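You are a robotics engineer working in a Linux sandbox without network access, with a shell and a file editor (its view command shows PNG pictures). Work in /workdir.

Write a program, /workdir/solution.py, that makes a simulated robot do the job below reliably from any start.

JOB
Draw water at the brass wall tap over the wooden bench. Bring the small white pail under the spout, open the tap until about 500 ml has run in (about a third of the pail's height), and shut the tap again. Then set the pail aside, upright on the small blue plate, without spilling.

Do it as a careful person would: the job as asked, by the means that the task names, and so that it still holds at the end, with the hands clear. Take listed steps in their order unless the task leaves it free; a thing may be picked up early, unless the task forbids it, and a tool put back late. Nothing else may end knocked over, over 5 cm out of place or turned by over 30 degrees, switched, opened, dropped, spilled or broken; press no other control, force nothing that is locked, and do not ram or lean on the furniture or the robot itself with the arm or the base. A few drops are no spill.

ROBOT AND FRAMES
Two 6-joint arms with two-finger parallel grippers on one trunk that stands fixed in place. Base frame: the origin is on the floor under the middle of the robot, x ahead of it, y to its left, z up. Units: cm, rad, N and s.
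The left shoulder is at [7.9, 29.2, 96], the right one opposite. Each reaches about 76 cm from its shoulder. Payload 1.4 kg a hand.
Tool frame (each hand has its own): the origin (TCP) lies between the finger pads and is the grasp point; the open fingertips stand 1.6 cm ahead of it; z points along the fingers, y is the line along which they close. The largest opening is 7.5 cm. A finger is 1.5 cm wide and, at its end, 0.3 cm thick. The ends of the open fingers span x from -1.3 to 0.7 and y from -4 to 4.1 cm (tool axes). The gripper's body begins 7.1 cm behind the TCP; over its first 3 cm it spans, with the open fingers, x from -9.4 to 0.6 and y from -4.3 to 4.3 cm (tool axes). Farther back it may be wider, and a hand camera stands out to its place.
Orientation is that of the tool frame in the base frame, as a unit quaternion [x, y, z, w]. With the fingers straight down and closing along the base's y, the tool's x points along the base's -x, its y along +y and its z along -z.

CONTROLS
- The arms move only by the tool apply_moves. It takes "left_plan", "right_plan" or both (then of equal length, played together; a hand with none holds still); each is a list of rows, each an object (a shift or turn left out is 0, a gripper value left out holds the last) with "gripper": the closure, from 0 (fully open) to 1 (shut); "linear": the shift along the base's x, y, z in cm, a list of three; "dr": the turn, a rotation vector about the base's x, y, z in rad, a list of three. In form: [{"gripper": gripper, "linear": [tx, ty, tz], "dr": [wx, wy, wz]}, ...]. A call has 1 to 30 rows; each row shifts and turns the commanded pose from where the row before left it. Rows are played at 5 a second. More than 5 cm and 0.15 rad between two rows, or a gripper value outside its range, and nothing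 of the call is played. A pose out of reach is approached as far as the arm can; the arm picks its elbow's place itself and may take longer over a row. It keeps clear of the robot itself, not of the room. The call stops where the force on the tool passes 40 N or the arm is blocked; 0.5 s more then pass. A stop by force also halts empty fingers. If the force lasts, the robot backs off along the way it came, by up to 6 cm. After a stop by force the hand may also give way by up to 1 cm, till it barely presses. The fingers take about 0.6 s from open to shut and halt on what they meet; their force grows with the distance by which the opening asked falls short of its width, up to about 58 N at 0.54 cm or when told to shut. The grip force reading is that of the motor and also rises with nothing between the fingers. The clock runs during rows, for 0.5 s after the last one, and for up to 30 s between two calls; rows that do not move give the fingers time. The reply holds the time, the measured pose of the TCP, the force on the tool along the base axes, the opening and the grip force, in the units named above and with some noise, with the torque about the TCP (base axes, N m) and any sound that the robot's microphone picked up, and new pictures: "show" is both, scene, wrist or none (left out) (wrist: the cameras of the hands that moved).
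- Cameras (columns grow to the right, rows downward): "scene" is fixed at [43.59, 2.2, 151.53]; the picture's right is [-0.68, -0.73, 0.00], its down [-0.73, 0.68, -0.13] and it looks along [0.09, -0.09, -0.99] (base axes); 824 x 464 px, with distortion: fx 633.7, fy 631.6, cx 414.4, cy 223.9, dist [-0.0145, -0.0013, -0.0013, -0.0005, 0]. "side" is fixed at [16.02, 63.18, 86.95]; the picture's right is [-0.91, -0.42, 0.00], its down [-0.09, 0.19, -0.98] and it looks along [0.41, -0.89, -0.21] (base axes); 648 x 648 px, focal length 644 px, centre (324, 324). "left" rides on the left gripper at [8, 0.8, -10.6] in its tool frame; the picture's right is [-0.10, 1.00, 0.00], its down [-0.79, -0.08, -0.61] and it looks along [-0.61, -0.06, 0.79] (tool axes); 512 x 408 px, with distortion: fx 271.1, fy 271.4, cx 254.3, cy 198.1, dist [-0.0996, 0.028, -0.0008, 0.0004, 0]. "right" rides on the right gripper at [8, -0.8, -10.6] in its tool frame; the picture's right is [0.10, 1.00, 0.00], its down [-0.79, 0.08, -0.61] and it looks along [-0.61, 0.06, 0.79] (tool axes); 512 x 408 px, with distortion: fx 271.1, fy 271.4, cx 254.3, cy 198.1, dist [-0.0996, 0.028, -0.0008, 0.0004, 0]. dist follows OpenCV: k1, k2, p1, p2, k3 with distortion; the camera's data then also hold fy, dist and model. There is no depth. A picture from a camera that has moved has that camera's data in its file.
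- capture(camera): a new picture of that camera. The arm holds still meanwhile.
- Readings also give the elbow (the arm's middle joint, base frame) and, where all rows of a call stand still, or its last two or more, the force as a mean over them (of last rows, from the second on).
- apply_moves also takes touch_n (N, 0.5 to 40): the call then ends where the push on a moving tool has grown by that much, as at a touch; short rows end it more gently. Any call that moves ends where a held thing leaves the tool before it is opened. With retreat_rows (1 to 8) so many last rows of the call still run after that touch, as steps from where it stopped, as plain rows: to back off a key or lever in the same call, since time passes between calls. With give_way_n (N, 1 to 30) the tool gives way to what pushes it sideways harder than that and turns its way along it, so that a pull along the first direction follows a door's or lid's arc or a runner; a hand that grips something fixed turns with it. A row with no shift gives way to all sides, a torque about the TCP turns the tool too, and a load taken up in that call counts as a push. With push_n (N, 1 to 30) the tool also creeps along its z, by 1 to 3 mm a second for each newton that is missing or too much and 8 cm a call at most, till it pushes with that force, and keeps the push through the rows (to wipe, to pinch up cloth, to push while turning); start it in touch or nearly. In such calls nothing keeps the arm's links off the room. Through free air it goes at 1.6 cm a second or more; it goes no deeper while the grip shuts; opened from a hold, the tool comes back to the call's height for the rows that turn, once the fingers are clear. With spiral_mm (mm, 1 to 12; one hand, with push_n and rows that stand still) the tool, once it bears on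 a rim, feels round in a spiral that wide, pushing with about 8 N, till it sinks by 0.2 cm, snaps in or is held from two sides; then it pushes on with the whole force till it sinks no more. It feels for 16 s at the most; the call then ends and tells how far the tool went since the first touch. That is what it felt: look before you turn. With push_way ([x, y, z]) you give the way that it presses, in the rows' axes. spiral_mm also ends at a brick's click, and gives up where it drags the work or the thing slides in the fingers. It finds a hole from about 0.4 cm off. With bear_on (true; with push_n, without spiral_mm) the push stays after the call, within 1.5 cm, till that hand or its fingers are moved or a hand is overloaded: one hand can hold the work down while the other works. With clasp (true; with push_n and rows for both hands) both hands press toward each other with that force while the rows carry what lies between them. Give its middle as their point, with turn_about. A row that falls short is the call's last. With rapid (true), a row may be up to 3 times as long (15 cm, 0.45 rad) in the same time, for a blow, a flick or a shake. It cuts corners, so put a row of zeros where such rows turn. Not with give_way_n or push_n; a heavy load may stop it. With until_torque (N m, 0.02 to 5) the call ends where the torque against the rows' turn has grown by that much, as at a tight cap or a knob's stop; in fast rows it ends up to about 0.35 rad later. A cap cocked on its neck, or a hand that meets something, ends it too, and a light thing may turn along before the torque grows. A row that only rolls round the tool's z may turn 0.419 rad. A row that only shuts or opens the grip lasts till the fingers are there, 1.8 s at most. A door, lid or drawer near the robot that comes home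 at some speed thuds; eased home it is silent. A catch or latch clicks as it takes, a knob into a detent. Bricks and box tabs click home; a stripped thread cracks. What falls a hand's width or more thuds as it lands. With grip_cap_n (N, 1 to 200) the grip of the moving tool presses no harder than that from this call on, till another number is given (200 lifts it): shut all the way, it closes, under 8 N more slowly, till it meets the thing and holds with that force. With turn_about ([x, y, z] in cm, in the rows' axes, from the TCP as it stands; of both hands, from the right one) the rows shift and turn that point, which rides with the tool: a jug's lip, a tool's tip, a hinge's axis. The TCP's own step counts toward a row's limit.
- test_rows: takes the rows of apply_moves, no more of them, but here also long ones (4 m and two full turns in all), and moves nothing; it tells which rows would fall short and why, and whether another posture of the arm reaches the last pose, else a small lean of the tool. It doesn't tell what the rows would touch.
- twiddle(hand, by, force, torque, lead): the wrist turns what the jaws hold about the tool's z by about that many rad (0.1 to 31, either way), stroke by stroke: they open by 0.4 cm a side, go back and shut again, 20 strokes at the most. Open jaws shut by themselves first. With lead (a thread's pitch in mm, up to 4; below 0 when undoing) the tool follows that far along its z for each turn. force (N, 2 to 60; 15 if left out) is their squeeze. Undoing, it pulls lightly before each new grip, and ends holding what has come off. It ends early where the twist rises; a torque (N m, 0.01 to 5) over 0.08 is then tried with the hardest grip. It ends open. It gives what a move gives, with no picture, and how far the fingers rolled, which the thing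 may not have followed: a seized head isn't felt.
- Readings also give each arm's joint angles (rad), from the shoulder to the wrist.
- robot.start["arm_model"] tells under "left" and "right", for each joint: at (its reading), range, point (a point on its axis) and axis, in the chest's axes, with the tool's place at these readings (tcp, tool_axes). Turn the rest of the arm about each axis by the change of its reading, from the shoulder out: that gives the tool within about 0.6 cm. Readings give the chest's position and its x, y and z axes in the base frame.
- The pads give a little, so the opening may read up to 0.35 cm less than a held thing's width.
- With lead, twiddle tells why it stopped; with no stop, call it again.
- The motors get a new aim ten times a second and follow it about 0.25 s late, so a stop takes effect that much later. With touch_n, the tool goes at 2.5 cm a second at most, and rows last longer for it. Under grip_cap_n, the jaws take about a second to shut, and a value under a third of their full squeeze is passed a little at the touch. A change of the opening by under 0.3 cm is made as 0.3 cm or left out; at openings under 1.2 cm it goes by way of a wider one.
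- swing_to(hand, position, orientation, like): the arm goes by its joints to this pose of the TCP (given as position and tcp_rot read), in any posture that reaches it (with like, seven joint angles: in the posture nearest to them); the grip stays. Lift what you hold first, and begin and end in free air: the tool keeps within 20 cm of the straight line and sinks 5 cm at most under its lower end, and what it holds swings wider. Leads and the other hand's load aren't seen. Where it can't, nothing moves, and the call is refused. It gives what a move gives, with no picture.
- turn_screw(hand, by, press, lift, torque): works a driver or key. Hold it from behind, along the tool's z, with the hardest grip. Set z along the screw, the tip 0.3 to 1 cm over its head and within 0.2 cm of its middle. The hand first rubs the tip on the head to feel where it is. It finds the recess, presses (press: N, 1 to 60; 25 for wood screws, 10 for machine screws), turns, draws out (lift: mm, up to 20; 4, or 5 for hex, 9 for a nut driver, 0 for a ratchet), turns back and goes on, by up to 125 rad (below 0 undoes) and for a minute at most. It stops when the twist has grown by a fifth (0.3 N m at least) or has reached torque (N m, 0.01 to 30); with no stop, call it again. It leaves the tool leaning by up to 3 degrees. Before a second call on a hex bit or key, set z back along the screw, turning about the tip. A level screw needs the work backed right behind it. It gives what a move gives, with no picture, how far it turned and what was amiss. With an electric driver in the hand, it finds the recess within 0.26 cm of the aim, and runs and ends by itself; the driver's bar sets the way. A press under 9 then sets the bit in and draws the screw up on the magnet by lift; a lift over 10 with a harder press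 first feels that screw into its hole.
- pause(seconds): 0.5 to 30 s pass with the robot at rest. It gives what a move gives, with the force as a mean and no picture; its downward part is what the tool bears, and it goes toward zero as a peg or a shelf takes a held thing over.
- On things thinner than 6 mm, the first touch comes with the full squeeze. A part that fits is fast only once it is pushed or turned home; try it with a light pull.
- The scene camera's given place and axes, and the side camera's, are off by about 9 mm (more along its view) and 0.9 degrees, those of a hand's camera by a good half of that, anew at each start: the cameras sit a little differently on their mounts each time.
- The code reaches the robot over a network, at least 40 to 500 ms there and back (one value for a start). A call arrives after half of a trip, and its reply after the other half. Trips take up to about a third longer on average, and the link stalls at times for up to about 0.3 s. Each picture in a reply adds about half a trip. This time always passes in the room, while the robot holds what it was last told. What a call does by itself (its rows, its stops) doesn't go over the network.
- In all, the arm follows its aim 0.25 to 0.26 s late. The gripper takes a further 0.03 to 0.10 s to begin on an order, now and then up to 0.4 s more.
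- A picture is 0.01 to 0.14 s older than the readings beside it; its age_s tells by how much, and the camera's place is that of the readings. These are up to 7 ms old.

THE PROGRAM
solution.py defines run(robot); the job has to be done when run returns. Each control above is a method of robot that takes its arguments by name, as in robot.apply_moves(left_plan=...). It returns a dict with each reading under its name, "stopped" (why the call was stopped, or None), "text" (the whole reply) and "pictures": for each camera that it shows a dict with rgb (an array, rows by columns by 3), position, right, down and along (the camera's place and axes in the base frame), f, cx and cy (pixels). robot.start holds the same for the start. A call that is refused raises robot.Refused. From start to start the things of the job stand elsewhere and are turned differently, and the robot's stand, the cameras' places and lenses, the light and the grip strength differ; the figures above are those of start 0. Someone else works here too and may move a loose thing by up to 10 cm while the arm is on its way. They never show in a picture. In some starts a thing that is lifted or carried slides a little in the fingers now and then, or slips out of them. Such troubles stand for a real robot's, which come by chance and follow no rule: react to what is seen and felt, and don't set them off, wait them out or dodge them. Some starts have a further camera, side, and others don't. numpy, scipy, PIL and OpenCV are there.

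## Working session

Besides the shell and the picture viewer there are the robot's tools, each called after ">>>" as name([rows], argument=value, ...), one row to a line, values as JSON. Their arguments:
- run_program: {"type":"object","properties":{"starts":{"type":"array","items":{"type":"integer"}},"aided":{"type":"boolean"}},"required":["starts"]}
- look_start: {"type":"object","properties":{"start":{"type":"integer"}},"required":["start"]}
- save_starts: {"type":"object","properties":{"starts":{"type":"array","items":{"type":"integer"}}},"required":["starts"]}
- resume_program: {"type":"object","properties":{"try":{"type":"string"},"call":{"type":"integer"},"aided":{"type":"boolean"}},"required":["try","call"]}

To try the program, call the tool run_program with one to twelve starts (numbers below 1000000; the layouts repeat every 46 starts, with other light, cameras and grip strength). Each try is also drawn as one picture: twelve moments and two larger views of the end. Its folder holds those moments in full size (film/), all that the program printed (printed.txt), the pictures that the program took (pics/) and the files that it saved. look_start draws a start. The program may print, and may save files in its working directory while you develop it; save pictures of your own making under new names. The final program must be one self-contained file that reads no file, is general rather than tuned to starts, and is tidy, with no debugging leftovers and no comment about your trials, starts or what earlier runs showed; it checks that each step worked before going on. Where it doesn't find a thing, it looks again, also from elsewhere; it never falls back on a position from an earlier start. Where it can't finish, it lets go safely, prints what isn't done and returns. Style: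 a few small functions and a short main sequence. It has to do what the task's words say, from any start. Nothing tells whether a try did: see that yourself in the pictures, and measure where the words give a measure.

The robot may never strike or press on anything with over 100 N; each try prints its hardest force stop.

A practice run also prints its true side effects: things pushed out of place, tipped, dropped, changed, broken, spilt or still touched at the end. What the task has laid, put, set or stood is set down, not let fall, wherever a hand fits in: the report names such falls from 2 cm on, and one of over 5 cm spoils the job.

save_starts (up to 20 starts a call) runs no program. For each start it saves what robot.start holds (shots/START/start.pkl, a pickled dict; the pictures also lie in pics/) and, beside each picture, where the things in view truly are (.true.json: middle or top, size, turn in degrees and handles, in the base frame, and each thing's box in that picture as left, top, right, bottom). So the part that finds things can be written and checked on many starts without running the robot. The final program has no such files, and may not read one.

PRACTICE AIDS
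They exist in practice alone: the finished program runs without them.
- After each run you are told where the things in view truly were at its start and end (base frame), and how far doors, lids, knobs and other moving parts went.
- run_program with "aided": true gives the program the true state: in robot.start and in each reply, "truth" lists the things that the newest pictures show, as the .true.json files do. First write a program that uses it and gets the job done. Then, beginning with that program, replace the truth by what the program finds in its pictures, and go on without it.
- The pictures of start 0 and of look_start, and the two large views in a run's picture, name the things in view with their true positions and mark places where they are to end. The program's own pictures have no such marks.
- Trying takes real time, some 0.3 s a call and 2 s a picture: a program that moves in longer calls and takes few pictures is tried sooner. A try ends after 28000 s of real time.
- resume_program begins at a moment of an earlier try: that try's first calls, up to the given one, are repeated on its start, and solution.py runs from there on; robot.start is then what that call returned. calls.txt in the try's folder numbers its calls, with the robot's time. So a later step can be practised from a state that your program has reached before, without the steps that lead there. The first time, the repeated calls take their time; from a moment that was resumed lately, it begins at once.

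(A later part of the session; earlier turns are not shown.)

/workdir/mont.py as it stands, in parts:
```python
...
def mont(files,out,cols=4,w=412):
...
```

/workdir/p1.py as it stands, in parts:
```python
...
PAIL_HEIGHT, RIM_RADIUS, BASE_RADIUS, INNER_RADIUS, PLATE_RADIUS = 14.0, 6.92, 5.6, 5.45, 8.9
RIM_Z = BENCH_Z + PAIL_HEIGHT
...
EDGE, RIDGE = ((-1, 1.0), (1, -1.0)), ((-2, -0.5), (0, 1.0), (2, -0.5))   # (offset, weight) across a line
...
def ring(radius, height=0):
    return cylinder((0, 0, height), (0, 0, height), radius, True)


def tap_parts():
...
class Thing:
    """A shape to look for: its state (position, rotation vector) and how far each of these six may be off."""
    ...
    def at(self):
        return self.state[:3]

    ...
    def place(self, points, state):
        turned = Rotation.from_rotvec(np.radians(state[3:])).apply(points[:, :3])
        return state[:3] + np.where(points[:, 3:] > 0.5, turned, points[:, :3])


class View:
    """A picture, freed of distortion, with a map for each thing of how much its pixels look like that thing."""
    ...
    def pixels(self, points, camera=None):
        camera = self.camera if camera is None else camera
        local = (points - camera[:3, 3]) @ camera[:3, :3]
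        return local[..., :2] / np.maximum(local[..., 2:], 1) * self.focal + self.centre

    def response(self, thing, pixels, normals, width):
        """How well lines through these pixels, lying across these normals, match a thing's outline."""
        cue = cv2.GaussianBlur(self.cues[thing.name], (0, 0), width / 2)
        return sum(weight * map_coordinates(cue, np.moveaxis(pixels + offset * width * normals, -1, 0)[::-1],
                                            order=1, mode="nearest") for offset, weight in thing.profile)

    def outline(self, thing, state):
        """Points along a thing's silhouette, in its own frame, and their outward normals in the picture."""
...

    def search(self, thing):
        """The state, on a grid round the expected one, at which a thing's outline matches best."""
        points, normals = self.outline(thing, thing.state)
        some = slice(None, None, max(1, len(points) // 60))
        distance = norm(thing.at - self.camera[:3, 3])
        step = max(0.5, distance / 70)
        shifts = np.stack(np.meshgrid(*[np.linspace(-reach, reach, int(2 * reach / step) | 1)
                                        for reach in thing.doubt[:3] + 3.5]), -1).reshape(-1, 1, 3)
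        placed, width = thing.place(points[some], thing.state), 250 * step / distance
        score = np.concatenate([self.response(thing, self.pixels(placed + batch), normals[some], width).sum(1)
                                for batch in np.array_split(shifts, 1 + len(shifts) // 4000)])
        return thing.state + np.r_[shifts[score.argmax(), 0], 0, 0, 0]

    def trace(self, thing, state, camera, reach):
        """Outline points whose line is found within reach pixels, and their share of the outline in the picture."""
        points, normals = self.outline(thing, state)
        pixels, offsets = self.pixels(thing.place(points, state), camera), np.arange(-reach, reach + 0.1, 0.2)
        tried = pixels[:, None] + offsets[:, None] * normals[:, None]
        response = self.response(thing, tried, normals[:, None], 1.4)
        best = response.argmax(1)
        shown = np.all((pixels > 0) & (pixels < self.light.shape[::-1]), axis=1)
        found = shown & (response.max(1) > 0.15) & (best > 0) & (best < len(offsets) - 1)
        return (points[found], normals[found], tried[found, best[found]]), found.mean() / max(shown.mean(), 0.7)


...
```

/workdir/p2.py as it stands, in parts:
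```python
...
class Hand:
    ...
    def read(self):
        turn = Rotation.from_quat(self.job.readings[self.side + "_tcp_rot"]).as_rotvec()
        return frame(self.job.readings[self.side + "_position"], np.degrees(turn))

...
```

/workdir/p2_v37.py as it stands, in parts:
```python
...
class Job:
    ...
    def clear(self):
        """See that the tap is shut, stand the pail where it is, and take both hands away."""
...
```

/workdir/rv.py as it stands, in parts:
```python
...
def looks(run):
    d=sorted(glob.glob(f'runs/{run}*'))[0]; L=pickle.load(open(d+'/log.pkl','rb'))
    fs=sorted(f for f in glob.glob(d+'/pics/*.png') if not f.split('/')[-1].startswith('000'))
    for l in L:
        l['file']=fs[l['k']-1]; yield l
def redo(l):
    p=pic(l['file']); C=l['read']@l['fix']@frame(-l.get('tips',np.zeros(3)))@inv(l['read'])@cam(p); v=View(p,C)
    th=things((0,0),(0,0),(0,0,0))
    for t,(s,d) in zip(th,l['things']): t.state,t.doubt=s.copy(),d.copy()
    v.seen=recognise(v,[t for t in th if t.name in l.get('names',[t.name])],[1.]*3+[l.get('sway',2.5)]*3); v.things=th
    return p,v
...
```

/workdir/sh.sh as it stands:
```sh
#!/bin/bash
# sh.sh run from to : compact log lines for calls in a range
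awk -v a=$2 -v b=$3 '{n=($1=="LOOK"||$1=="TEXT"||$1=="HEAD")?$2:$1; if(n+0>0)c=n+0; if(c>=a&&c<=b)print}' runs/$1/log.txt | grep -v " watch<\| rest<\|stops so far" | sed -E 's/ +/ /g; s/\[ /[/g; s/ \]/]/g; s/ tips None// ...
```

```bash
cd /workdir && grep -n "Setback" runs/048_start21/log.txt | head -4; ./sh.sh 048_start21 100 150 225
```

```text
132:Setback: the left arm stopped: stopped in row 8 (left hand): the arm was blocked; the commanded pose is now the measured one.
137:Setback: the left arm stopped: stopped in row 7 (left hand): the arm was blocked; the commanded pose is now the measured one.
160:Setback: the left arm stopped: stopped in row 4 (left hand): the held thing left the tool; the commanded pose is now the measured one.
177:Setback: the pail is not where it was.
 101 r t205.4 work_tap<fill<work to [66.32 1.23 73.63] err [-0.11 -1.01 -0.03] [-3.7 0.9 0.2] F [-15.9, -11.5, 8.8] w 1.1 el 0.967 ht -5/69 lag [0.1 0.4 -0.7 2.8 -0.5 -0.9] 
 102 r t206.9 work_tap<fill<work to [66.31 -0.2 73.63] err [0.08 0.01 0.02] [-2.6 -0.4 -0.1] F [5.2, 3.7, 0.2] w 1.01 el 1.061 ht -1/70 lag [-0.1 -0.6 -0.8 1.7 0.8 -0.6] 
 103 r grip 4.5 -> 4.51 0.0
 104 r t211.0 let_go<work_tap<fill<w to [60.65 -0.13 79.21] err [-0.26 -0.48 -1.47] [-0.2 1.5 0.4] F [4.9, 2.8, -2.8] w 4.51 el 1.496 ht -1/68 lag [0.2 0.1 1. 0.8 -1.1 -0.6] 
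 105 r t212.5 let_go<work_tap<fill<w to [60.65 -0.13 79.21] err [-0.14 -0.14 -0.27] [0.1 0.1 -0.3] F [0.3, 0.1, -1.6] w 4.51 el 1.496 ht -1/70 lag [0.4 0.2 1.3 0.7 -1.2 -0.2] 
 106 r grip 7.5 -> 7.5 0.0
LOOK 108 right t218.6 check_shut<fill<work {'tap': 0.92, 'plate': 0.44, 'pail': 0.69} fix [0.79 -0.58 1.2] [-2.04 -1.78 -0.84]
 head -0.8 (true -0.0) plate [45.34 16.32] true [45.1, 16.2, 46.2] pail [62.16 1.07 53.17] lean 12.5 true [62.1, 1.1, 53.0] 11
LEVEL head -0.8
 TEXT 109 stopped in row 6 (left hand): the arm was blocked; the commanded pose is now the measured one ['stopped in row 6 (left hand): the arm was blocked; the commanded pose is now the measured one']
 109 l t221.9 bear<hold<fill to [65.78 5.99 61.29] err [-1.95 0.78 -3.58] [2.4 5.2 0.] F [0.8, -0.6, -1.0] w 1.06 el 1.082 ht -22/64 lag [0. 0. 0.1 -0.3 -0. -0.] slack 1.2
 110 l t223.8 hold<fill to [63.65 6.87 58.89] err [-0.59 0.29 -1.13] [0.1 0.1 0.1] F [5.2, -1.5, -7.3] w 1.06 el 1.14 ht -19/61 lag [1.2 -0.7 2.2 -1.7 -2.1 -0.2] 
 111 l t225.3 hold<fill to [63.65 6.87 58.89] err [-0.8 0.45 -1.18] [1.1 1.8 0.1] F [1.8, 0.0, -6.8] w 1.06 el 1.143 ht -19/59 lag [2. -1.1 3.4 -2.9 -3.9 -0.3] 
 112 l t227.3 hold<fill to [63.65 6.87 58.89] err [-0.86 0.58 -1.22] [1.4 2.3 0.] F [2.0, -0.4, -6.0] w 1.06 el 1.145 ht -19/58 lag [2.9 -1.7 4.6 -4.3 -6.2 -0.3] 
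 113 l t229.9 hold<fill to [63.65 6.87 58.89] err [-0.62 0.37 -0.94] [1.7 2.1 -0.3] F [2.6, -0.7, -7.6] w 1.06 el 1.131 ht -19/59 lag [3.1 -1.8 4.9 -5.3 -7.4 -0.] slack 0.8
 TEXT 114 stopped in row 8 (left hand): the arm was blocked; the commanded pose is now the measured one ['stopped in row 8 (left hand): the arm was blocked; the commanded pose is now the measured one']
 114 l t233.1 hold<fill to [63.65 6.87 58.89] err [-0.87 0.75 -1.51] [3. 3.2 0.3] F [-1.2, 0.2, 0.5] w 1.08 el 1.126 ht -18/57 lag [0.2 -0.4 0.6 -1.3 -1.1 -0.6] slack 4.3
Setback: the left arm stopped: stopped in row 8 (left hand): the arm was blocked; the commanded pose is now the measured one.
 115 l t235.2 hold<carry to [62.01 8.13 58.69] err [-0.53 0.24 -1.11] [-0.2 0.3 -0.4] F [5.4, -3.1, -13.7] w 1.06 el 1.223 ht -15/55 lag [2.9 -1.9 5.1 -4.7 -6.6 -0.2] 
 116 l t237.6 hold<carry to [62.01 8.13 58.69] err [-0.49 0.23 -0.7] [0.5 1. 0.1] F [3.2, -0.9, -10.6] w 1.06 el 1.225 ht -14/54 lag [3. -1.9 5. -4.6 -6.7 -0.4] slack 1.0
 TEXT 117 stopped in row 7 (left hand): the arm was blocked; the commanded pose is now the measured one ['stopped in row 7 (left hand): the arm was blocked; the commanded pose is now the measured one']
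 117 l t240.5 hold<carry to [62.01 8.13 58.69] err [-1.06 0.62 -1.41] [1.6 2.5 0.1] F [1.7, -0.9, -2.4] w 1.03 el 1.227 ht -14/53 lag [0.6 -0.4 0.7 -1.1 -1.5 -0.] slack 4.3
Setback: the left arm stopped: stopped in row 7 (left hand): the arm was blocked; the commanded pose is now the measured one.
 118 l t243.6 hold<carry to [60.35 9.16 59.66] err [-1.12 0.33 -1.04] [0.4 1.7 -0.5] F [2.0, 0.1, -7.3] w 1.03 el 1.332 ht -10/48 lag [3.6 -1.9 4.8 -4.5 -7.7 0.] slack 0.5
 119 l t246.1 hold<carry to [60.35 9.16 59.66] err [-0.68 0.19 -0.63] [0.8 1.3 -0.1] F [2.8, 0.3, -7.5] w 1.03 el 1.312 ht -10/48 lag [3.4 -1.7 4.5 -4.3 -7.2 0.1] slack 1.8
 120 l t248.6 hold<carry to [60.35 9.16 59.66] err [-0.01 0.17 -0.11] [0.6 0.6 0.1] F [6.7, -3.2, -12.6] w 1.03 el 1.297 ht -10/49 lag [3.2 -1.8 4.4 -4.3 -7.2 0.] slack 2.2
 121 l t251.5 hold<carry to [59.76 9.55 60.45] err [0.28 -0.06 -0.12] [-0.3 -0.8 -0.4] F [-2.6, 0.9, -5.1] w 1.03 el 1.309 ht -7/48 lag [3.4 -1.9 4.7 -4.6 -7.5 0.] slack 1.7
 122 l t254.5 hold<carry to [59.18 9.91 61.03] err [0.26 -0.17 0.44] [-0.3 -1. -0.4] F [1.6, 0.7, -8.6] w 1.03 el 1.316 ht -2/45 lag [3.4 -1.8 4.5 -4.4 -7.3 0.2] slack 1.3
LOOK 124 right t257.7 hold<carry<serve<work {'tap': 0.87, 'plate': 0.97, 'pail': 0.67} fix [1.1 -0.62 0.54] [-1.67 -2.25 -0.77]
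 head -0.0 (true -0.0) plate [45.87 16.35] true [45.1, 16.2, 46.2] pail [58.13 5.91 54.98] lean 9.4 true [57.3, 5.2, 55.7] 12
 125 l t261.3 hold<carry to [58.61 9.87 60.73] err [0.07 -0.08 0.54] [0.3 -0.7 0.5] F [4.3, -1.7, -11.2] w 1.03 el 1.297 ht -2/42 lag [3.5 -1.8 4.6 -4.4 -6.9 0.3] slack 0.7
LOOK 126 right t262.4 hold<carry<serve<work {'tap': 0.82, 'plate': 0.84, 'pail': 0.59} fix [1.26 -0.57 0.45] [-1.64 -2.21 -0.77]
 head 0.0 (true -0.0) plate [45.95 16.37] true [45.1, 16.2, 46.2] pail [57.17 6.07 54.85] lean 12.1 true [56.3, 5.1, 55.7] 14
 127 l t265.5 hold<carry to [57.85 10.53 61.43] err [0.26 -0.34 0.41] [-0.1 -0.3 0.2] F [3.8, -2.4, -11.1] w 1.03 el 1.356 ht -2/41 lag [3.5 -1.6 4.5 -4.5 -7.2 0.2] slack 0.3
 128 l t267.2 hold<carry to [57.03 11.25 61.59] err [0.16 -0.07 0.22] [-0.3 -0.3 0.3] F [4.6, -1.9, -11.6] w 1.03 el 1.431 ht -2/41 lag [3.4 -1.7 4.5 -4.4 -7.2 0.] 
LOOK 129 right t268.3 hold<carry<serve<work {'tap': 0.85, 'plate': 0.69, 'pail': 0.68} fix [1.27 -0.59 0.48] [-1.66 -2.24 -0.77]
 head 0.0 (true -0.0) plate [45.99 16.35] true [45.1, 16.2, 46.2] pail [55.61 7.31 55.6] lean 12.1 true [54.7, 6.3, 56.4] 14
 130 l t271.0 carry<serve to [56.62 12.07 61.97] err [-0.08 -0.02 -0.04] [-0. 0.9 0.6] F [3.6, -2.2, -10.8] w 1.03 el 1.557 ht -8/43 lag [3.5 -1.7 4.6 -4.7 -7.9 -0.4] 
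 131 l t273.0 carry<serve to [56.08 12.89 62.19] err [0.04 0.05 -0.21] [-0.4 0.5 0.2] F [3.5, -2.1, -11.2] w 1.03 el 1.667 ht -14/47 lag [3.5 -1.7 4.8 -4.7 -8.1 -0.5] 
 132 l t274.7 carry<serve to [55.26 13.98 62.02] err [0.09 -0.08 0.2] [-0.4 0.3 0.1] F [2.0, -1.9, -10.4] w 1.03 el 1.747 ht -17/49 lag [3.4 -1.6 4.6 -4.7 -8.1 -0.6] 
 133 l t276.5 carry<serve to [54.41 15. 62.06] err [-0.07 -0.13 -0.09] [-0.3 0.2 0.1] F [1.6, -0.9, -10.5] w 1.03 el 1.822 ht -21/51 lag [3.5 -1.5 4.7 -4.7 -8.1 -0.6] 
 134 l t278.3 carry<serve to [53.31 16.28 62.02] err [0.28 -0.12 0.3] [-0.6 0.1 0.2] F [2.0, -0.4, -9.7] w 1.03 el 1.873 ht -24/51 lag [3.2 -1.4 4.4 -4.6 -7.9 -0.8] 
 TEXT 135 stopped in row 4 (left hand): the held thing left the tool; the commanded pose is now the measured one ['stopped in row 4 (left hand): the held thing left the tool; the commanded pose is now the measured one']
 135 l t280.4 carry<serve to [52.28 17.67 62.06] err [3.24 -1.7 4.23] [-4.9 -7. -0.5] F [-0.5, -0.8, 0.1] w 0.0 el 1.916 ht -29/59 lag [-1.9 0.2 -4. 3.8 7.4 4.3] slack 3.9
Setback: the left arm stopped: stopped in row 4 (left hand): the held thing left the tool; the commanded pose is now the measured one.
 136 l grip 4.5 -> 4.44 0.0
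 137 l t285.1 let_go<secure<work to [51.03 18.12 73.66] err [2.23 -0.84 2.47] [-2.8 -5.1 -0.4] F [0.7, -0.4, -0.6] w 4.44 el 2.217 ht -29/65 lag [-1.9 0. -3.4 3.1 7.1 4.] 
 138 l t286.8 let_go<secure<work to [51.03 18.12 73.66] err [0.02 -0.2 0.39] [-0.9 -0.6 -0.2] F [1.7, -0.9, -1.9] w 4.44 el 2.258 ht -29/60 lag [-1.9 0.2 -3.8 4.3 7.5 4.3] 
 139 l grip 7.5 -> 7.45 0.0
LOOK 142 right t295.7 survey<work {'tap': 0.96, 'plate': 0.87, 'pail': 0.27} fix [0.79 -0.47 1.11] [-1.88 -1.88 -0.53]
 head 0.0 (true -0.0) plate [44.35 15.27] true [44.5, 15.6, 46.2] 
LOOK 144 right t300.5 survey<work {'tap': 0.3, 'plate': 0.8, 'pail': 0.47} fix [0.71 -0.43 0.93] [-1.25 -1.11 -1.24]
 plate [43.86 15.56] true [44.5, 15.6, 46.2] pail [47.9 13.66 55.79] lean 20.5 true [55.5, 8.7, 53.4] 17
 146 l grip 6 -> 5.96 0.1
 147 l t310.0 approach<take<fetch<wo to [47.39 21.51 72.63] err [-0.03 0.15 0.61] [-0.3 -0. 0.8] F [-2.4, 0.3, 1.9] w 5.96 el 2.161 ht -54/52 lag [-1.8 0.1 -4.3 6.8 4. 4.1] 
LOOK 148 left t311.2 approach<take<fetch<work {'tap': 0.92, 'plate': 0.0, 'pail': 0.35} fix [1. -1.31 -0.86] [2.47 0.95 0.34]
 head -0.0 (true -0.0) 
Setback: the pail is not where it was.
 149 l grip 4.5 -> 4.44 0.0
 150 l t316.6 let_go<secure<work to [44.68 25.29 81.15] err [0.28 0.05 -0.57] [0.3 0.1 0.1] F [4.0, 0.3, -3.3] w 4.44 el 2.229 ht -54/52 lag [-2.1 0.1 -3.7 6.5 4.2 4.3] 
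```

View /workdir/runs/048_start21/film.png

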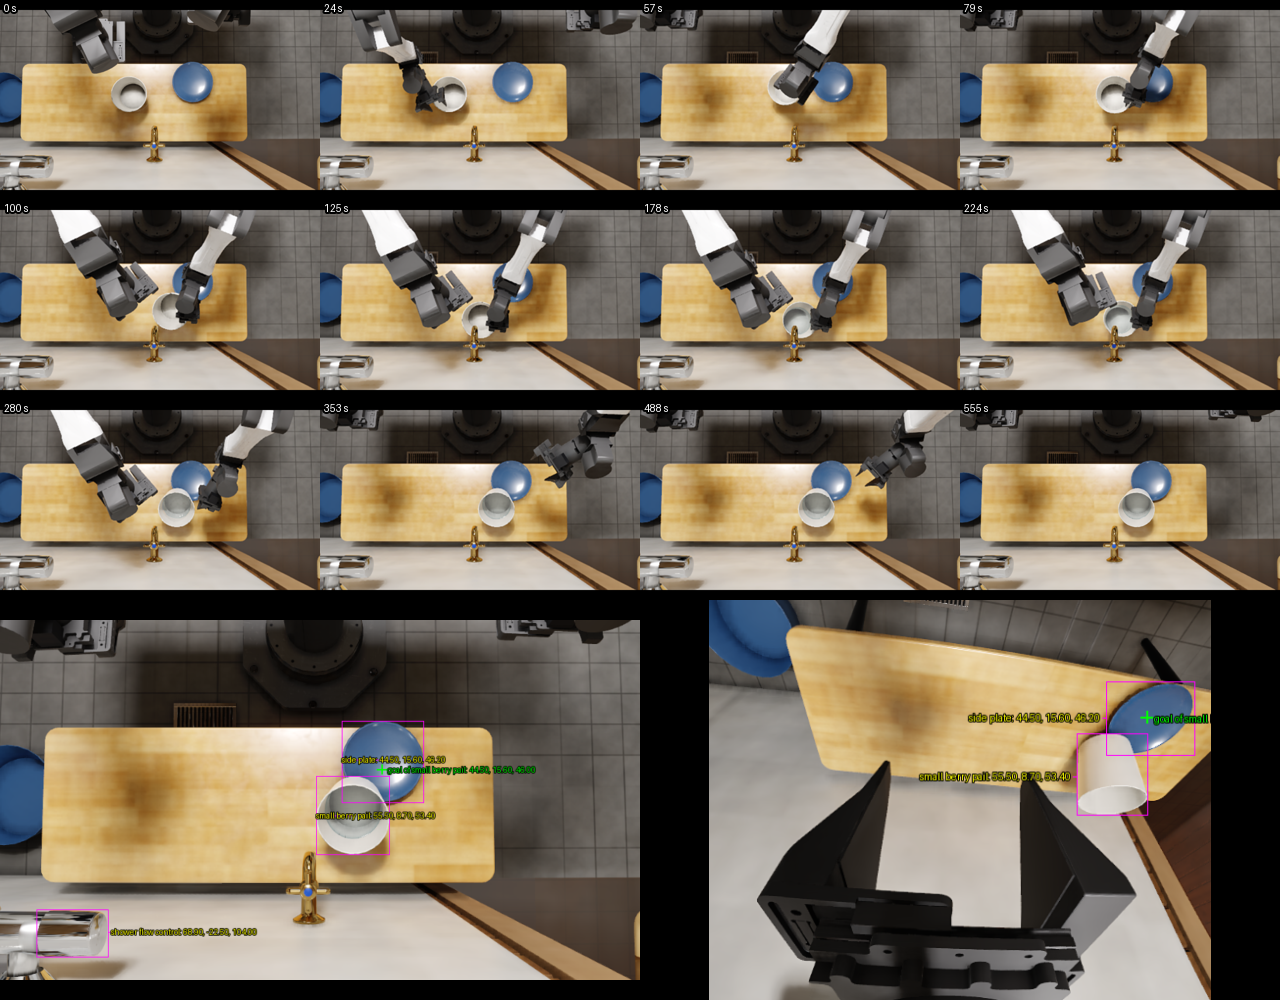

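```bash
cd /workdir && for d in runs/0[2-4]*; do if [ -f $d/log.txt ] && grep -q "left the tool\|slipped out\|slid too far" $d/log.txt; then echo "$d: $(grep -m2 -o "TEXT [0-9]* stopped in row [0-9]* ([a-z]* hand): the held thing left\|slipped out\|slid too far" $d/log.txt | tr '\n' ';') $(tail -1 $d/log.txt | cut -c1-90)"; fi; done; ls -d runs/0[2-4]* | wc -l
```

```text
runs/032_start3: TEXT 203 stopped in row 1 (left hand): the held thing left;  271 l t561.2 rest<clear to [29.6  31.43 87.97] err [0.21 0.04 0.23] [ 0.1 -0.4  0.1] F [-
runs/037_start33: slid too far; Not done
runs/042_start35: TEXT 166 stopped in row 7 (right hand): the held thing left; About 517 ml drawn; the tap is shut; NOT DONE: the filled pail is not standing on the plat
runs/042_start41: TEXT 89 stopped in row 7 (right hand): the held thing left; About 458 ml drawn; the tap is shut; the pail stands on the plate.
runs/047_start12: slipped out; About 508 ml drawn; the tap is shut; the pail stands on the plate.
runs/047_start23: slipped out; About 487 ml drawn; the tap is shut; the pail stands on the plate.
runs/047_start26: slipped out; About 501 ml drawn; the tap is shut; the pail stands on the plate.
runs/047_start32: slipped out; About 499 ml drawn; the tap is shut; the pail stands on the plate.
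runs/047_start39: slipped out; About 499 ml drawn; the tap is shut; the pail stands on the plate.
runs/047_start43: slipped out; About 499 ml drawn; the tap is shut; the pail stands on the plate.
runs/047_start6: slipped out;slid too far; About 501 ml drawn; the tap is shut; the pail stands on the plate.
runs/047_start8: slipped out; About 503 ml drawn; the tap is shut; the pail stands on the plate.
runs/047_start9: TEXT 164 stopped in row 4 (left hand): the held thing left; About 499 ml drawn; the tap is shut; the pail stands on the plate.
runs/048_start21: TEXT 135 stopped in row 4 (left hand): the held thing left; About 501 ml drawn; the tap is shut; NOT DONE: the filled pail is not standing on the plat
runs/048_start4: slid too far; About 501 ml drawn; the tap is shut; the pail stands on the plate.
131
```

```bash
cd /workdir && cat > vt.py <<'E'
import sys,time,p1; from p1 import *; from geo import pic,load; from mont import mont
np.set_printoptions(precision=2,suppress=True,linewidth=170)
SH={}
_fit=p1.fit
def _f(view,camera,things,*a):
    out=_fit(view,camera,things,*a); SH[things[-1].name]=round(out[1],2); view.shares=dict(SH); return out
p1.fit=_f
def cam(p):
    C=np.eye(4); C[:3,:3]=Rotation.from_matrix(np.array([p['right'],p['down'],p['along']]).T).as_matrix(); C[:3,3]=p['position']; return C
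def things(*a):
    SH.clear()
    return [Thing('tap',tap_parts(),EDGE,[0,0,0],[0]*6),Thing('plate',[ring(PLATE_RADIUS)],EDGE,[0,0,0],[0]*6),Thing('pail',[ring(RIM_RADIUS)],RIDGE,[0,0,0],[0]*6)]
def drawn(p,v,seen,z=1):
    K=np.r_[np.c_[np.diag(v.focal),v.centre],[[0,0,1]]]
    im=cv2.undistort(p['rgb'][:,:,::-1].copy(),K,np.array(p['dist'],float)); im=cv2.resize(im,None,fx=z,fy=z,interpolation=cv2.INTER_CUBIC)
    for t in seen:
        P,n=v.outline(t,t.state)
        for u in (v.pixels(t.place(P,t.state))+.5)*z: 
            if 0<=u[0]<im.shape[1] and 0<=u[1]<im.shape[0]: im[int(u[1]),int(u[0])]=(0,0,255) if t.name!='tap' else (0,255,0)
    return im
E
grep "^LOOK" runs/048_start21/log.txt | awk '$2>135' | cut -c1-130 | head -14; python rv.py 048_start21 142 144 148 154 156 160
```

```text
LOOK 142 right t295.7 survey<work {'tap': 0.96, 'plate': 0.87, 'pail': 0.27} fix [ 0.79 -0.47  1.11] [-1.88 -1.88 -0.53] tips None
LOOK 144 right t300.5 survey<work {'tap': 0.3, 'plate': 0.8, 'pail': 0.47} fix [ 0.71 -0.43  0.93] [-1.25 -1.11 -1.24] tips None
LOOK 148 left t311.2 approach<take<fetch<work {'tap': 0.92, 'plate': 0.0, 'pail': 0.35} fix [ 1.   -1.31 -0.86] [2.47 0.95 0.34] t
LOOK 154 right t325.1 survey<work {'tap': 0.96, 'plate': 0.87, 'pail': 0.12} fix [ 0.58 -0.3   1.42] [-2.17 -1.68 -0.88] tips None
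LOOK 156 right t330.2 survey<work {'tap': 0.28, 'plate': 0.76, 'pail': 0.43} fix [ 0.46 -0.33  0.92] [-1.49 -1.24 -1.6 ] tips None
LOOK 158 right t335.8 survey<work {'tap': 0.13, 'plate': 0.85, 'pail': 0.46} fix [ 0.63 -0.21  0.85] [-1.73 -1.19  0.07] tips None
LOOK 162 left t345.7 approach<take<fetch<work {'tap': 0.59, 'plate': 0.0, 'pail': 0.22} fix [ 1.45 -1.59 -0.97] [2.87 0.65 0.89] t
LOOK 168 right t360.2 survey<work {'tap': 0.94, 'plate': 0.87, 'pail': 0.14} fix [ 0.61 -0.31  1.24] [-2.   -1.89 -0.88] tips None
LOOK 170 right t365.4 survey<work {'tap': 0.29, 'plate': 0.76, 'pail': 0.47} fix [ 0.45 -0.35  0.97] [-1.41 -0.98 -1.74] tips None
LOOK 174 left t376.2 approach<take<fetch<work {'tap': 0.95, 'plate': 0.0, 'pail': 0.09} fix [ 1.06 -1.57 -0.65] [2.69 1.26 0.53] t
LOOK 180 right t389.9 survey<work {'tap': 0.95, 'plate': 0.86, 'pail': 0.12} fix [ 0.52 -0.24  1.38] [-2.19 -1.78 -0.93] tips None
LOOK 182 right t394.8 survey<work {'tap': 0.38, 'plate': 0.78, 'pail': 0.46} fix [ 0.36 -0.25  0.98] [-1.54 -1.26 -1.43] tips None
LOOK 186 left t405.3 approach<take<fetch<work {'tap': 0.96, 'plate': 0.0, 'pail': 0.16} fix [ 1.07 -1.36 -0.26] [2.91 2.18 0.48] t
LOOK 192 right t419.0 survey<work {'tap': 0.96, 'plate': 0.86, 'pail': 0.15} fix [ 0.61 -0.17  1.36] [-2.11 -1.74 -1.03] tips None
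142 runs/048_start21/pics/178_right.png survey<work {'tap': 0.96, 'plate': 0.87, 'pail': 0.27}
144 runs/048_start21/pics/181_right.png survey<work {'tap': 0.3, 'plate': 0.8, 'pail': 0.47}
148 runs/048_start21/pics/185_left.png approach<take<fetch<work {'tap': 0.92, 'plate': 0.0, 'pail': 0.35}
154 runs/048_start21/pics/192_right.png survey<work {'tap': 0.96, 'plate': 0.87, 'pail': 0.12}
156 runs/048_start21/pics/194_right.png survey<work {'tap': 0.28, 'plate': 0.76, 'pail': 0.43}
```

View /workdir/v/a.png

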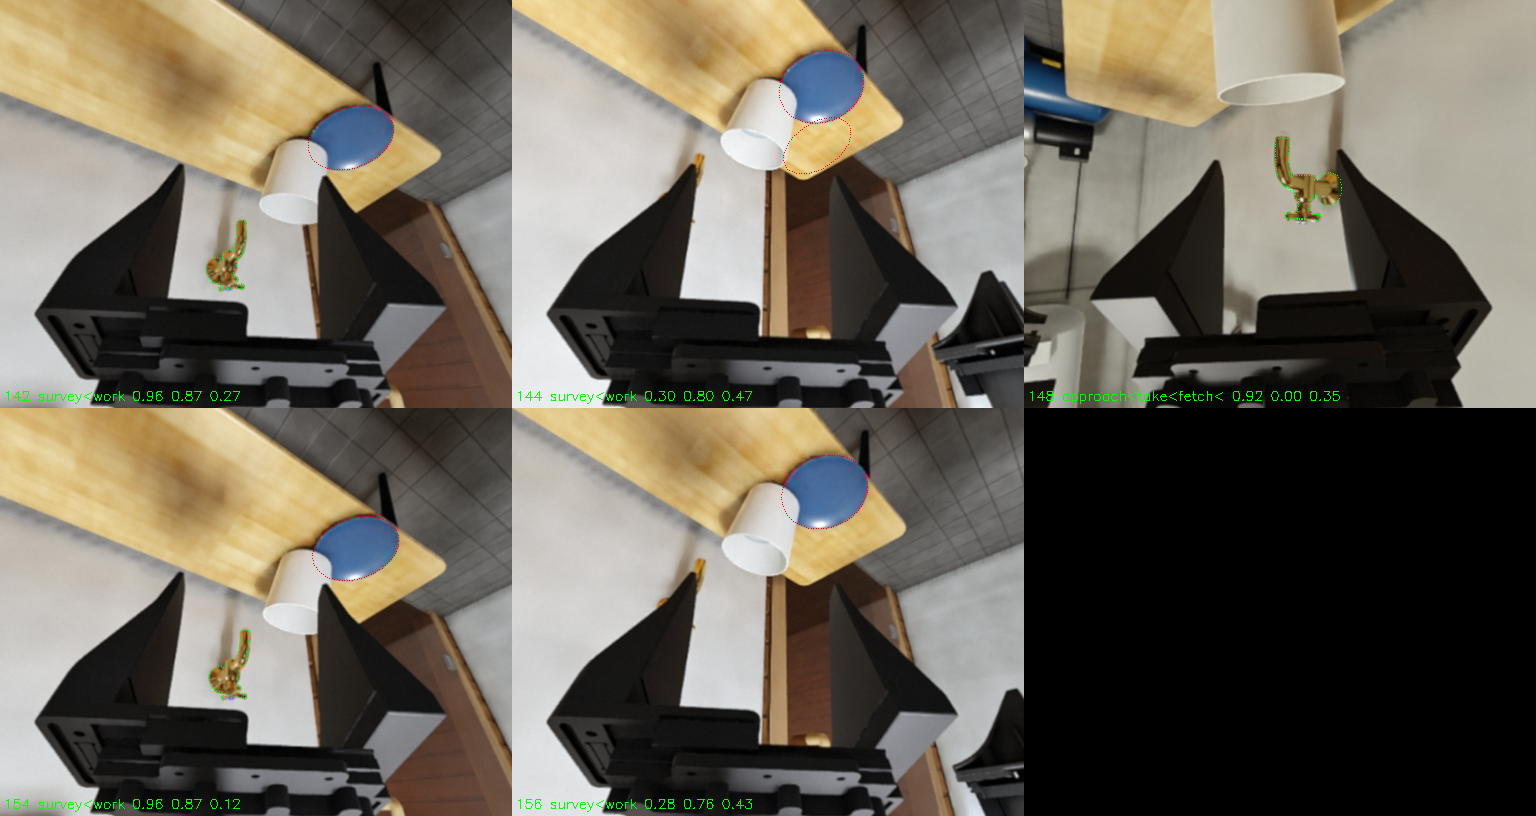

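```bash
cd /workdir && python - <<'E'
def sub(s, a, b, n=1):
    assert s.count(a) == n, (s.count(a), a)
    return s.replace(a, b)
p1 = open('p1.py').read(); p2 = open('p2.py').read()
a = p1.index("    def search(self, thing):"); b = p1.index("    def trace(self")
p1 = p1[:a] + '''    def scan(self, thing, state):
        """The best match of a thing's outline on a grid of places round a state, and the state that gives it."""
        points, normals = self.outline(thing, state)
        some = slice(None, None, max(1, len(points) // 60))
        distance = norm(thing.at - self.camera[:3, 3])
        step = max(0.5, distance / 70)
        shifts = np.stack(np.meshgrid(*[np.linspace(-reach, reach, int(2 * reach / step) | 1)
                                        for reach in thing.doubt[:3] + 3.5]), -1).reshape(-1, 1, 3)
        placed, width = thing.place(points[some], state), 250 * step / distance
        score = np.concatenate([self.response(thing, self.pixels(placed + batch), normals[some], width).mean(1)
                                for batch in np.array_split(shifts, 1 + len(shifts) // 4000)])
        return score.max(), state + np.r_[shifts[score.argmax(), 0], 0, 0, 0]

    def search(self, thing):
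        """The state at which a thing matches best; one that may lean any way is tried at several leans."""
        leans = (-11, 0, 11) if thing.doubt[3] > 8 else (0,)
        matches = [self.scan(thing, thing.state + (0, 0, 0, x, y, 0)) for x in leans for y in leans]
        return max(matches, key=lambda match: match[0])[1]

''' + p1[b:]
open('p1.py', 'w').write(p1)
E
cat > drop.py <<'E'
import glob,sys,time
from rv import *
ims=[]
for run in sys.argv[1:]:
    L=list(looks(run)); prev=None
    for l in L:
        if 'survey' in l['who'] and l['things'][2][1][3]>3:
            s,d=l['things'][2]; s=s.copy(); s[2:]=(RIM_Z+0.5,0,0,0); l['things'][2]=(s,np.array([22,42,1,12,12,.01]))
            t0=time.time(); p,v=redo(l); t=l['truth'].get('small berry pail',{}); P=v.things[2].pose
            off=np.r_[np.array(l['truth']['tap head']['centre'][:2])-v.things[0].at[:2],0] if 'tap head' in l['truth'] else 0
            print(run,l['n'],{k:float(x) for k,x in v.shares.items()},P[:3,3]-7*P[:3,2]+off,'lean %.1f'%v.things[2].lean,'true',t.get('centre'),t.get('tilt'),'%.1fs'%(time.time()-t0))
            ims.append(drawn(p,v,v.seen))
mont(ims[:12],'v/a.png',4,400)
E
python drop.py 048_start21 047_start12 047_start23 047_start26 047_start32 047_start39 047_start43 047_start6 047_start8 047_start9 047_start41 048_start4
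```

```text
048_start21 142 {'tap': 0.96, 'plate': 0.87, 'pail': 0.27} [53.08 11.04 52.5 ] lean 0.0 true [55.5, 8.7, 53.4] 17 6.5s
048_start21 144 {'tap': 0.3, 'plate': 0.8, 'pail': 0.41} [53.08 11.04 52.5 ] lean 0.0 true [55.5, 8.7, 53.4] 17 6.4s
048_start21 154 {'tap': 0.96, 'plate': 0.87, 'pail': 0.25} [46.03 15.25 52.5 ] lean 0.0 true [55.5, 8.7, 53.4] 17 7.4s
048_start21 156 {'tap': 0.28, 'plate': 0.76, 'pail': 0.41} [46.03 15.25 52.5 ] lean 0.0 true [55.5, 8.7, 53.4] 17 7.7s
048_start21 158 {'tap': 0.13, 'plate': 0.85, 'pail': 0.39} [47.91 13.8  52.5 ] lean 0.0 true [55.5, 8.7, 53.4] 17 8.9s
048_start21 168 {'tap': 0.94, 'plate': 0.87, 'pail': 0.22} [44.56  9.56 52.5 ] lean 0.0 true [55.5, 8.7, 53.4] 17 9.1s
048_start21 170 {'tap': 0.29, 'plate': 0.76, 'pail': 0.4} [44.56  9.56 52.5 ] lean 0.0 true [55.5, 8.7, 53.4] 17 11.6s
048_start21 180 {'tap': 0.95, 'plate': 0.86, 'pail': 0.25} [46.5  15.72 52.5 ] lean 0.0 true [55.5, 8.7, 53.4] 17 7.2s
048_start21 182 {'tap': 0.38, 'plate': 0.78, 'pail': 0.43} [46.5  15.72 52.5 ] lean 0.0 true [55.5, 8.7, 53.4] 17 7.5s
048_start21 192 {'tap': 0.96, 'plate': 0.86, 'pail': 0.24} [46.72 16.04 52.5 ] lean 0.0 true [55.5, 8.7, 53.4] 17 7.3s
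048_start21 194 {'tap': 0.4, 'plate': 0.77, 'pail': 0.4} [46.72 16.04 52.5 ] lean 0.0 true [55.5, 8.7, 53.4] 17 7.8s
048_start21 196 {'tap': 0.14, 'plate': 0.84, 'pail': 0.28} [48.6  14.58 52.5 ] lean 0.0 true [55.5, 8.7, 53.4] 17 8.5s
048_start21 198 {'tap': 0.69, 'plate': 0.88, 'pail': 0.37} [48.6  14.58 52.5 ] lean 0.0 true [55.5, 8.7, 53.4] 17 8.1s
048_start21 201 {'tap': 0.94, 'plate': 0.87, 'pail': 0.23} [46.72 16.04 52.5 ] lean 0.0 true [55.5, 8.7, 53.4] 17 7.8s
048_start21 203 {'tap': 0.43, 'plate': 0.78, 'pail': 0.37} [46.72 16.04 52.5 ] lean 0.0 true [55.5, 8.7, 53.4] 17 7.2s
048_start21 213 {'tap': 0.96, 'plate': 0.87, 'pail': 0.25} [46.27 16.28 52.5 ] lean 0.0 true [55.5, 8.7, 53.4] 17 7.3s
048_start21 215 {'tap': 0.37, 'plate': 0.78, 'pail': 0.44} [46.27 16.28 52.5 ] lean 0.0 true [55.5, 8.7, 53.4] 17 7.6s
048_start21 225 {'tap': 0.96, 'plate': 0.86, 'pail': 0.27} [46.46 16.09 52.5 ] lean 0.0 true [55.5, 8.7, 53.4] 17 7.5s
048_start21 227 {'tap': 0.27, 'plate': 0.8, 'pail': 0.35} [46.46 16.09 52.5 ] lean 0.0 true [55.5, 8.7, 53.4] 17 7.7s
048_start21 237 {'tap': 0.94, 'plate': 0.87, 'pail': 0.22} [46.64 16.19 52.5 ] lean 0.0 true [55.5, 8.7, 53.4] 17 7.7s
048_start21 239 {'tap': 0.27, 'plate': 0.78, 'pail': 0.4} [46.64 16.19 52.5 ] lean 0.0 true [55.5, 8.7, 53.4] 17 7.6s
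047_start12 121 {'tap': 0.96, 'plate': 1.0, 'pail': 0.9} [56.04  6.32 52.33] lean 3.0 true [56.1, 6.9, 52.0] 0 7.0s
047_start23 74 {'tap': 0.94, 'plate': 0.67, 'pail': 0.85} [48.19  7.37 53.18] lean 9.4 true [47.9, 6.9, 53.6] 9 11.2s
047_start23 76 {'tap': 0.65, 'plate': 0.67, 'pail': 0.98} [48.15  7.07 53.05] lean 10.9 true [47.9, 6.9, 53.6] 9 11.7s
047_start26 156 {'tap': 0.93, 'plate': 0.96, 'pail': 0.26} [54.31 -1.05 52.5 ] lean 0.0 true [55.2, 0.8, 53.1] 13 10.4s
047_start32 169 {'tap': 0.95, 'plate': 0.69, 'pail': 0.83} [47.22  8.03 52.35] lean 1.8 true [46.7, 7.5, 52.7] 0 12.2s
047_start39 28 {'tap': 0.96, 'plate': 1.0, 'pail': 0.92} [ 42.87 -12.43  52.37] lean 1.6 true [43.4, -12.5, 52.0] 0 25.7s
047_start43 125 {'tap': 0.96, 'plate': 0.8, 'pail': 0.82} [53.24  2.93 52.82] lean 14.8 true [52.4, 2.5, 53.4] 18 9.0s
047_start6 58 {'tap': 0.95, 'plate': 0.61, 'pail': 1.0} [41.8  -2.73 51.98] lean 1.9 true [41.8, -2.9, 52.0] 0 17.4s
047_start6 78 {'tap': 0.96, 'plate': 0.67, 'pail': 0.99} [42.68 -4.29 51.95] lean 1.9 true [42.7, -4.4, 52.0] 0 21.4s
047_start8 160 {'tap': 0.97, 'plate': 0.54, 'pail': 0.29} [50.03 16.63 52.5 ] lean 0.0 true [49.9, 17.5, 53.6] 10 6.4s
047_start8 162 {'tap': 0.97, 'plate': 0.53, 'pail': 0.38} [50.03 16.63 52.5 ] lean 0.0 true [49.9, 17.5, 53.6] 10 6.5s
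047_start9 171 {'tap': 0.93, 'plate': 0.71, 'pail': 0.83} [43.11 19.42 52.06] lean 1.4 true [43.1, 18.6, 52.7] 0 7.0s
048_start4 25 {'tap': 0.95, 'plate': 1.0, 'pail': 0.8} [ 60.78 -21.38  52.43] lean 1.0 true [60.5, -21.0, 52.0] 0 13.1s
```

View /workdir/v/a.png

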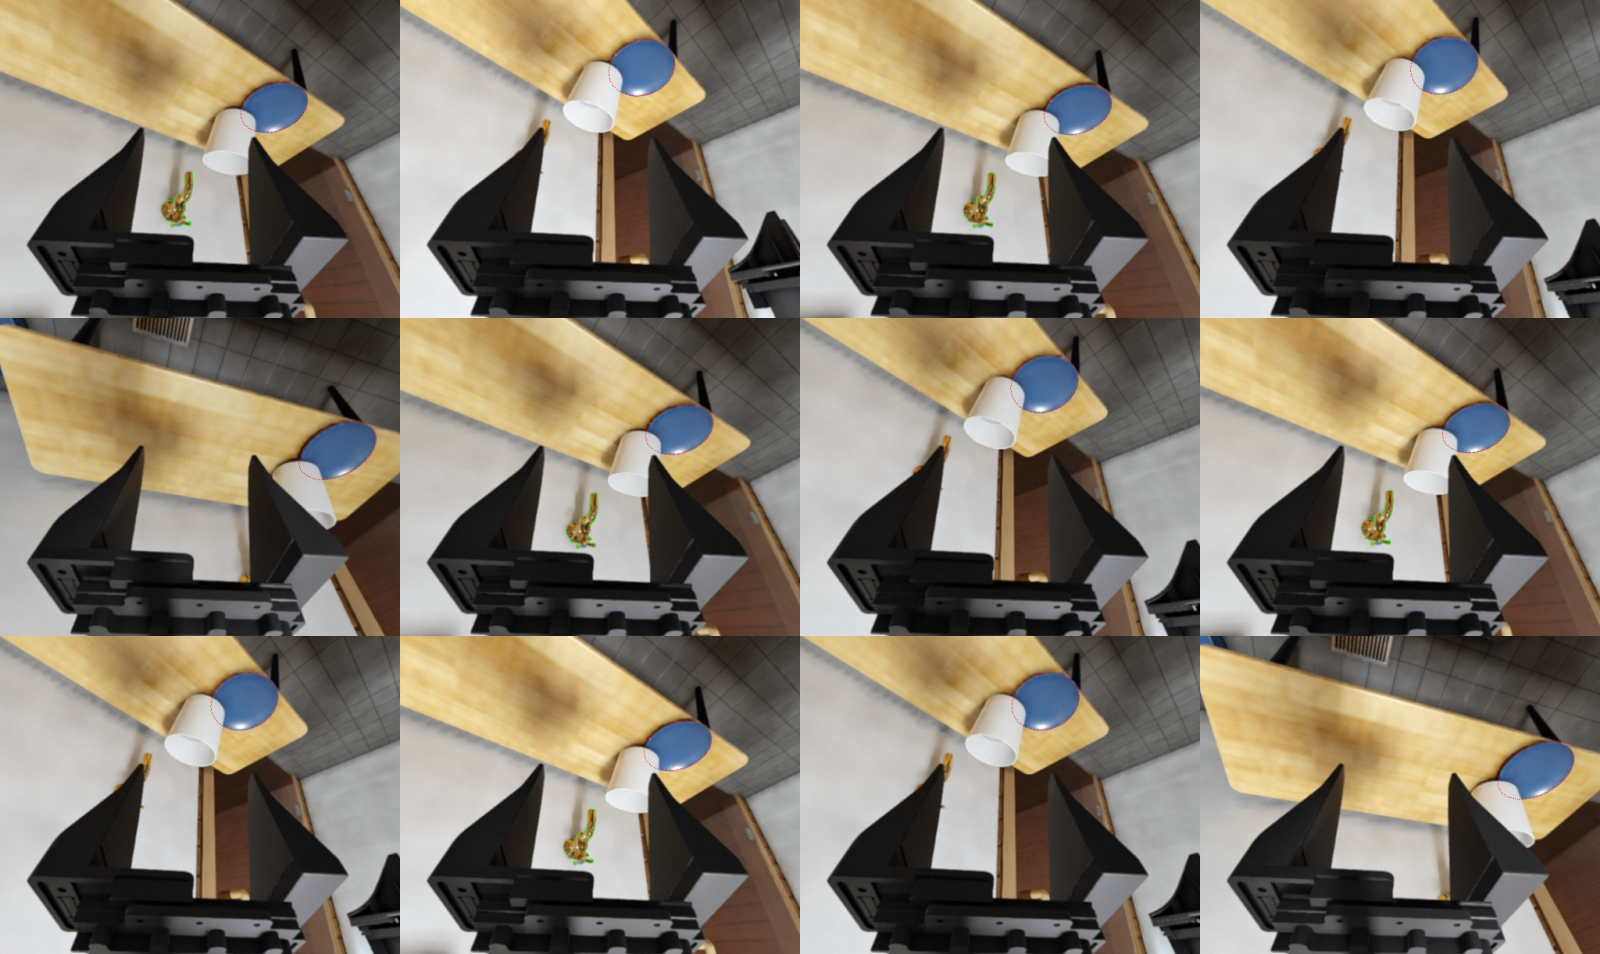

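```bash
cd /workdir && cat > cue.py <<'E'
from rv import *
ims=[]
for run,n in [('048_start21',142),('048_start21',144),('047_start26',156),('047_start8',162)]:
    l=[l for l in looks(run) if l['n']==n][0]
    p=pic(l['file']); v=View(p,np.eye(4))
    a=drawn(p,v,[]); c=cv2.cvtColor((v.cues['pail']*255).astype(np.uint8),cv2.COLOR_GRAY2BGR)
    ims+=[cv2.resize(x[20:260,130:450],None,fx=2,fy=2) for x in (a,c)]
mont(ims,'v/b.png',4,400)
E
python cue.py
```

```text
(no output)
```

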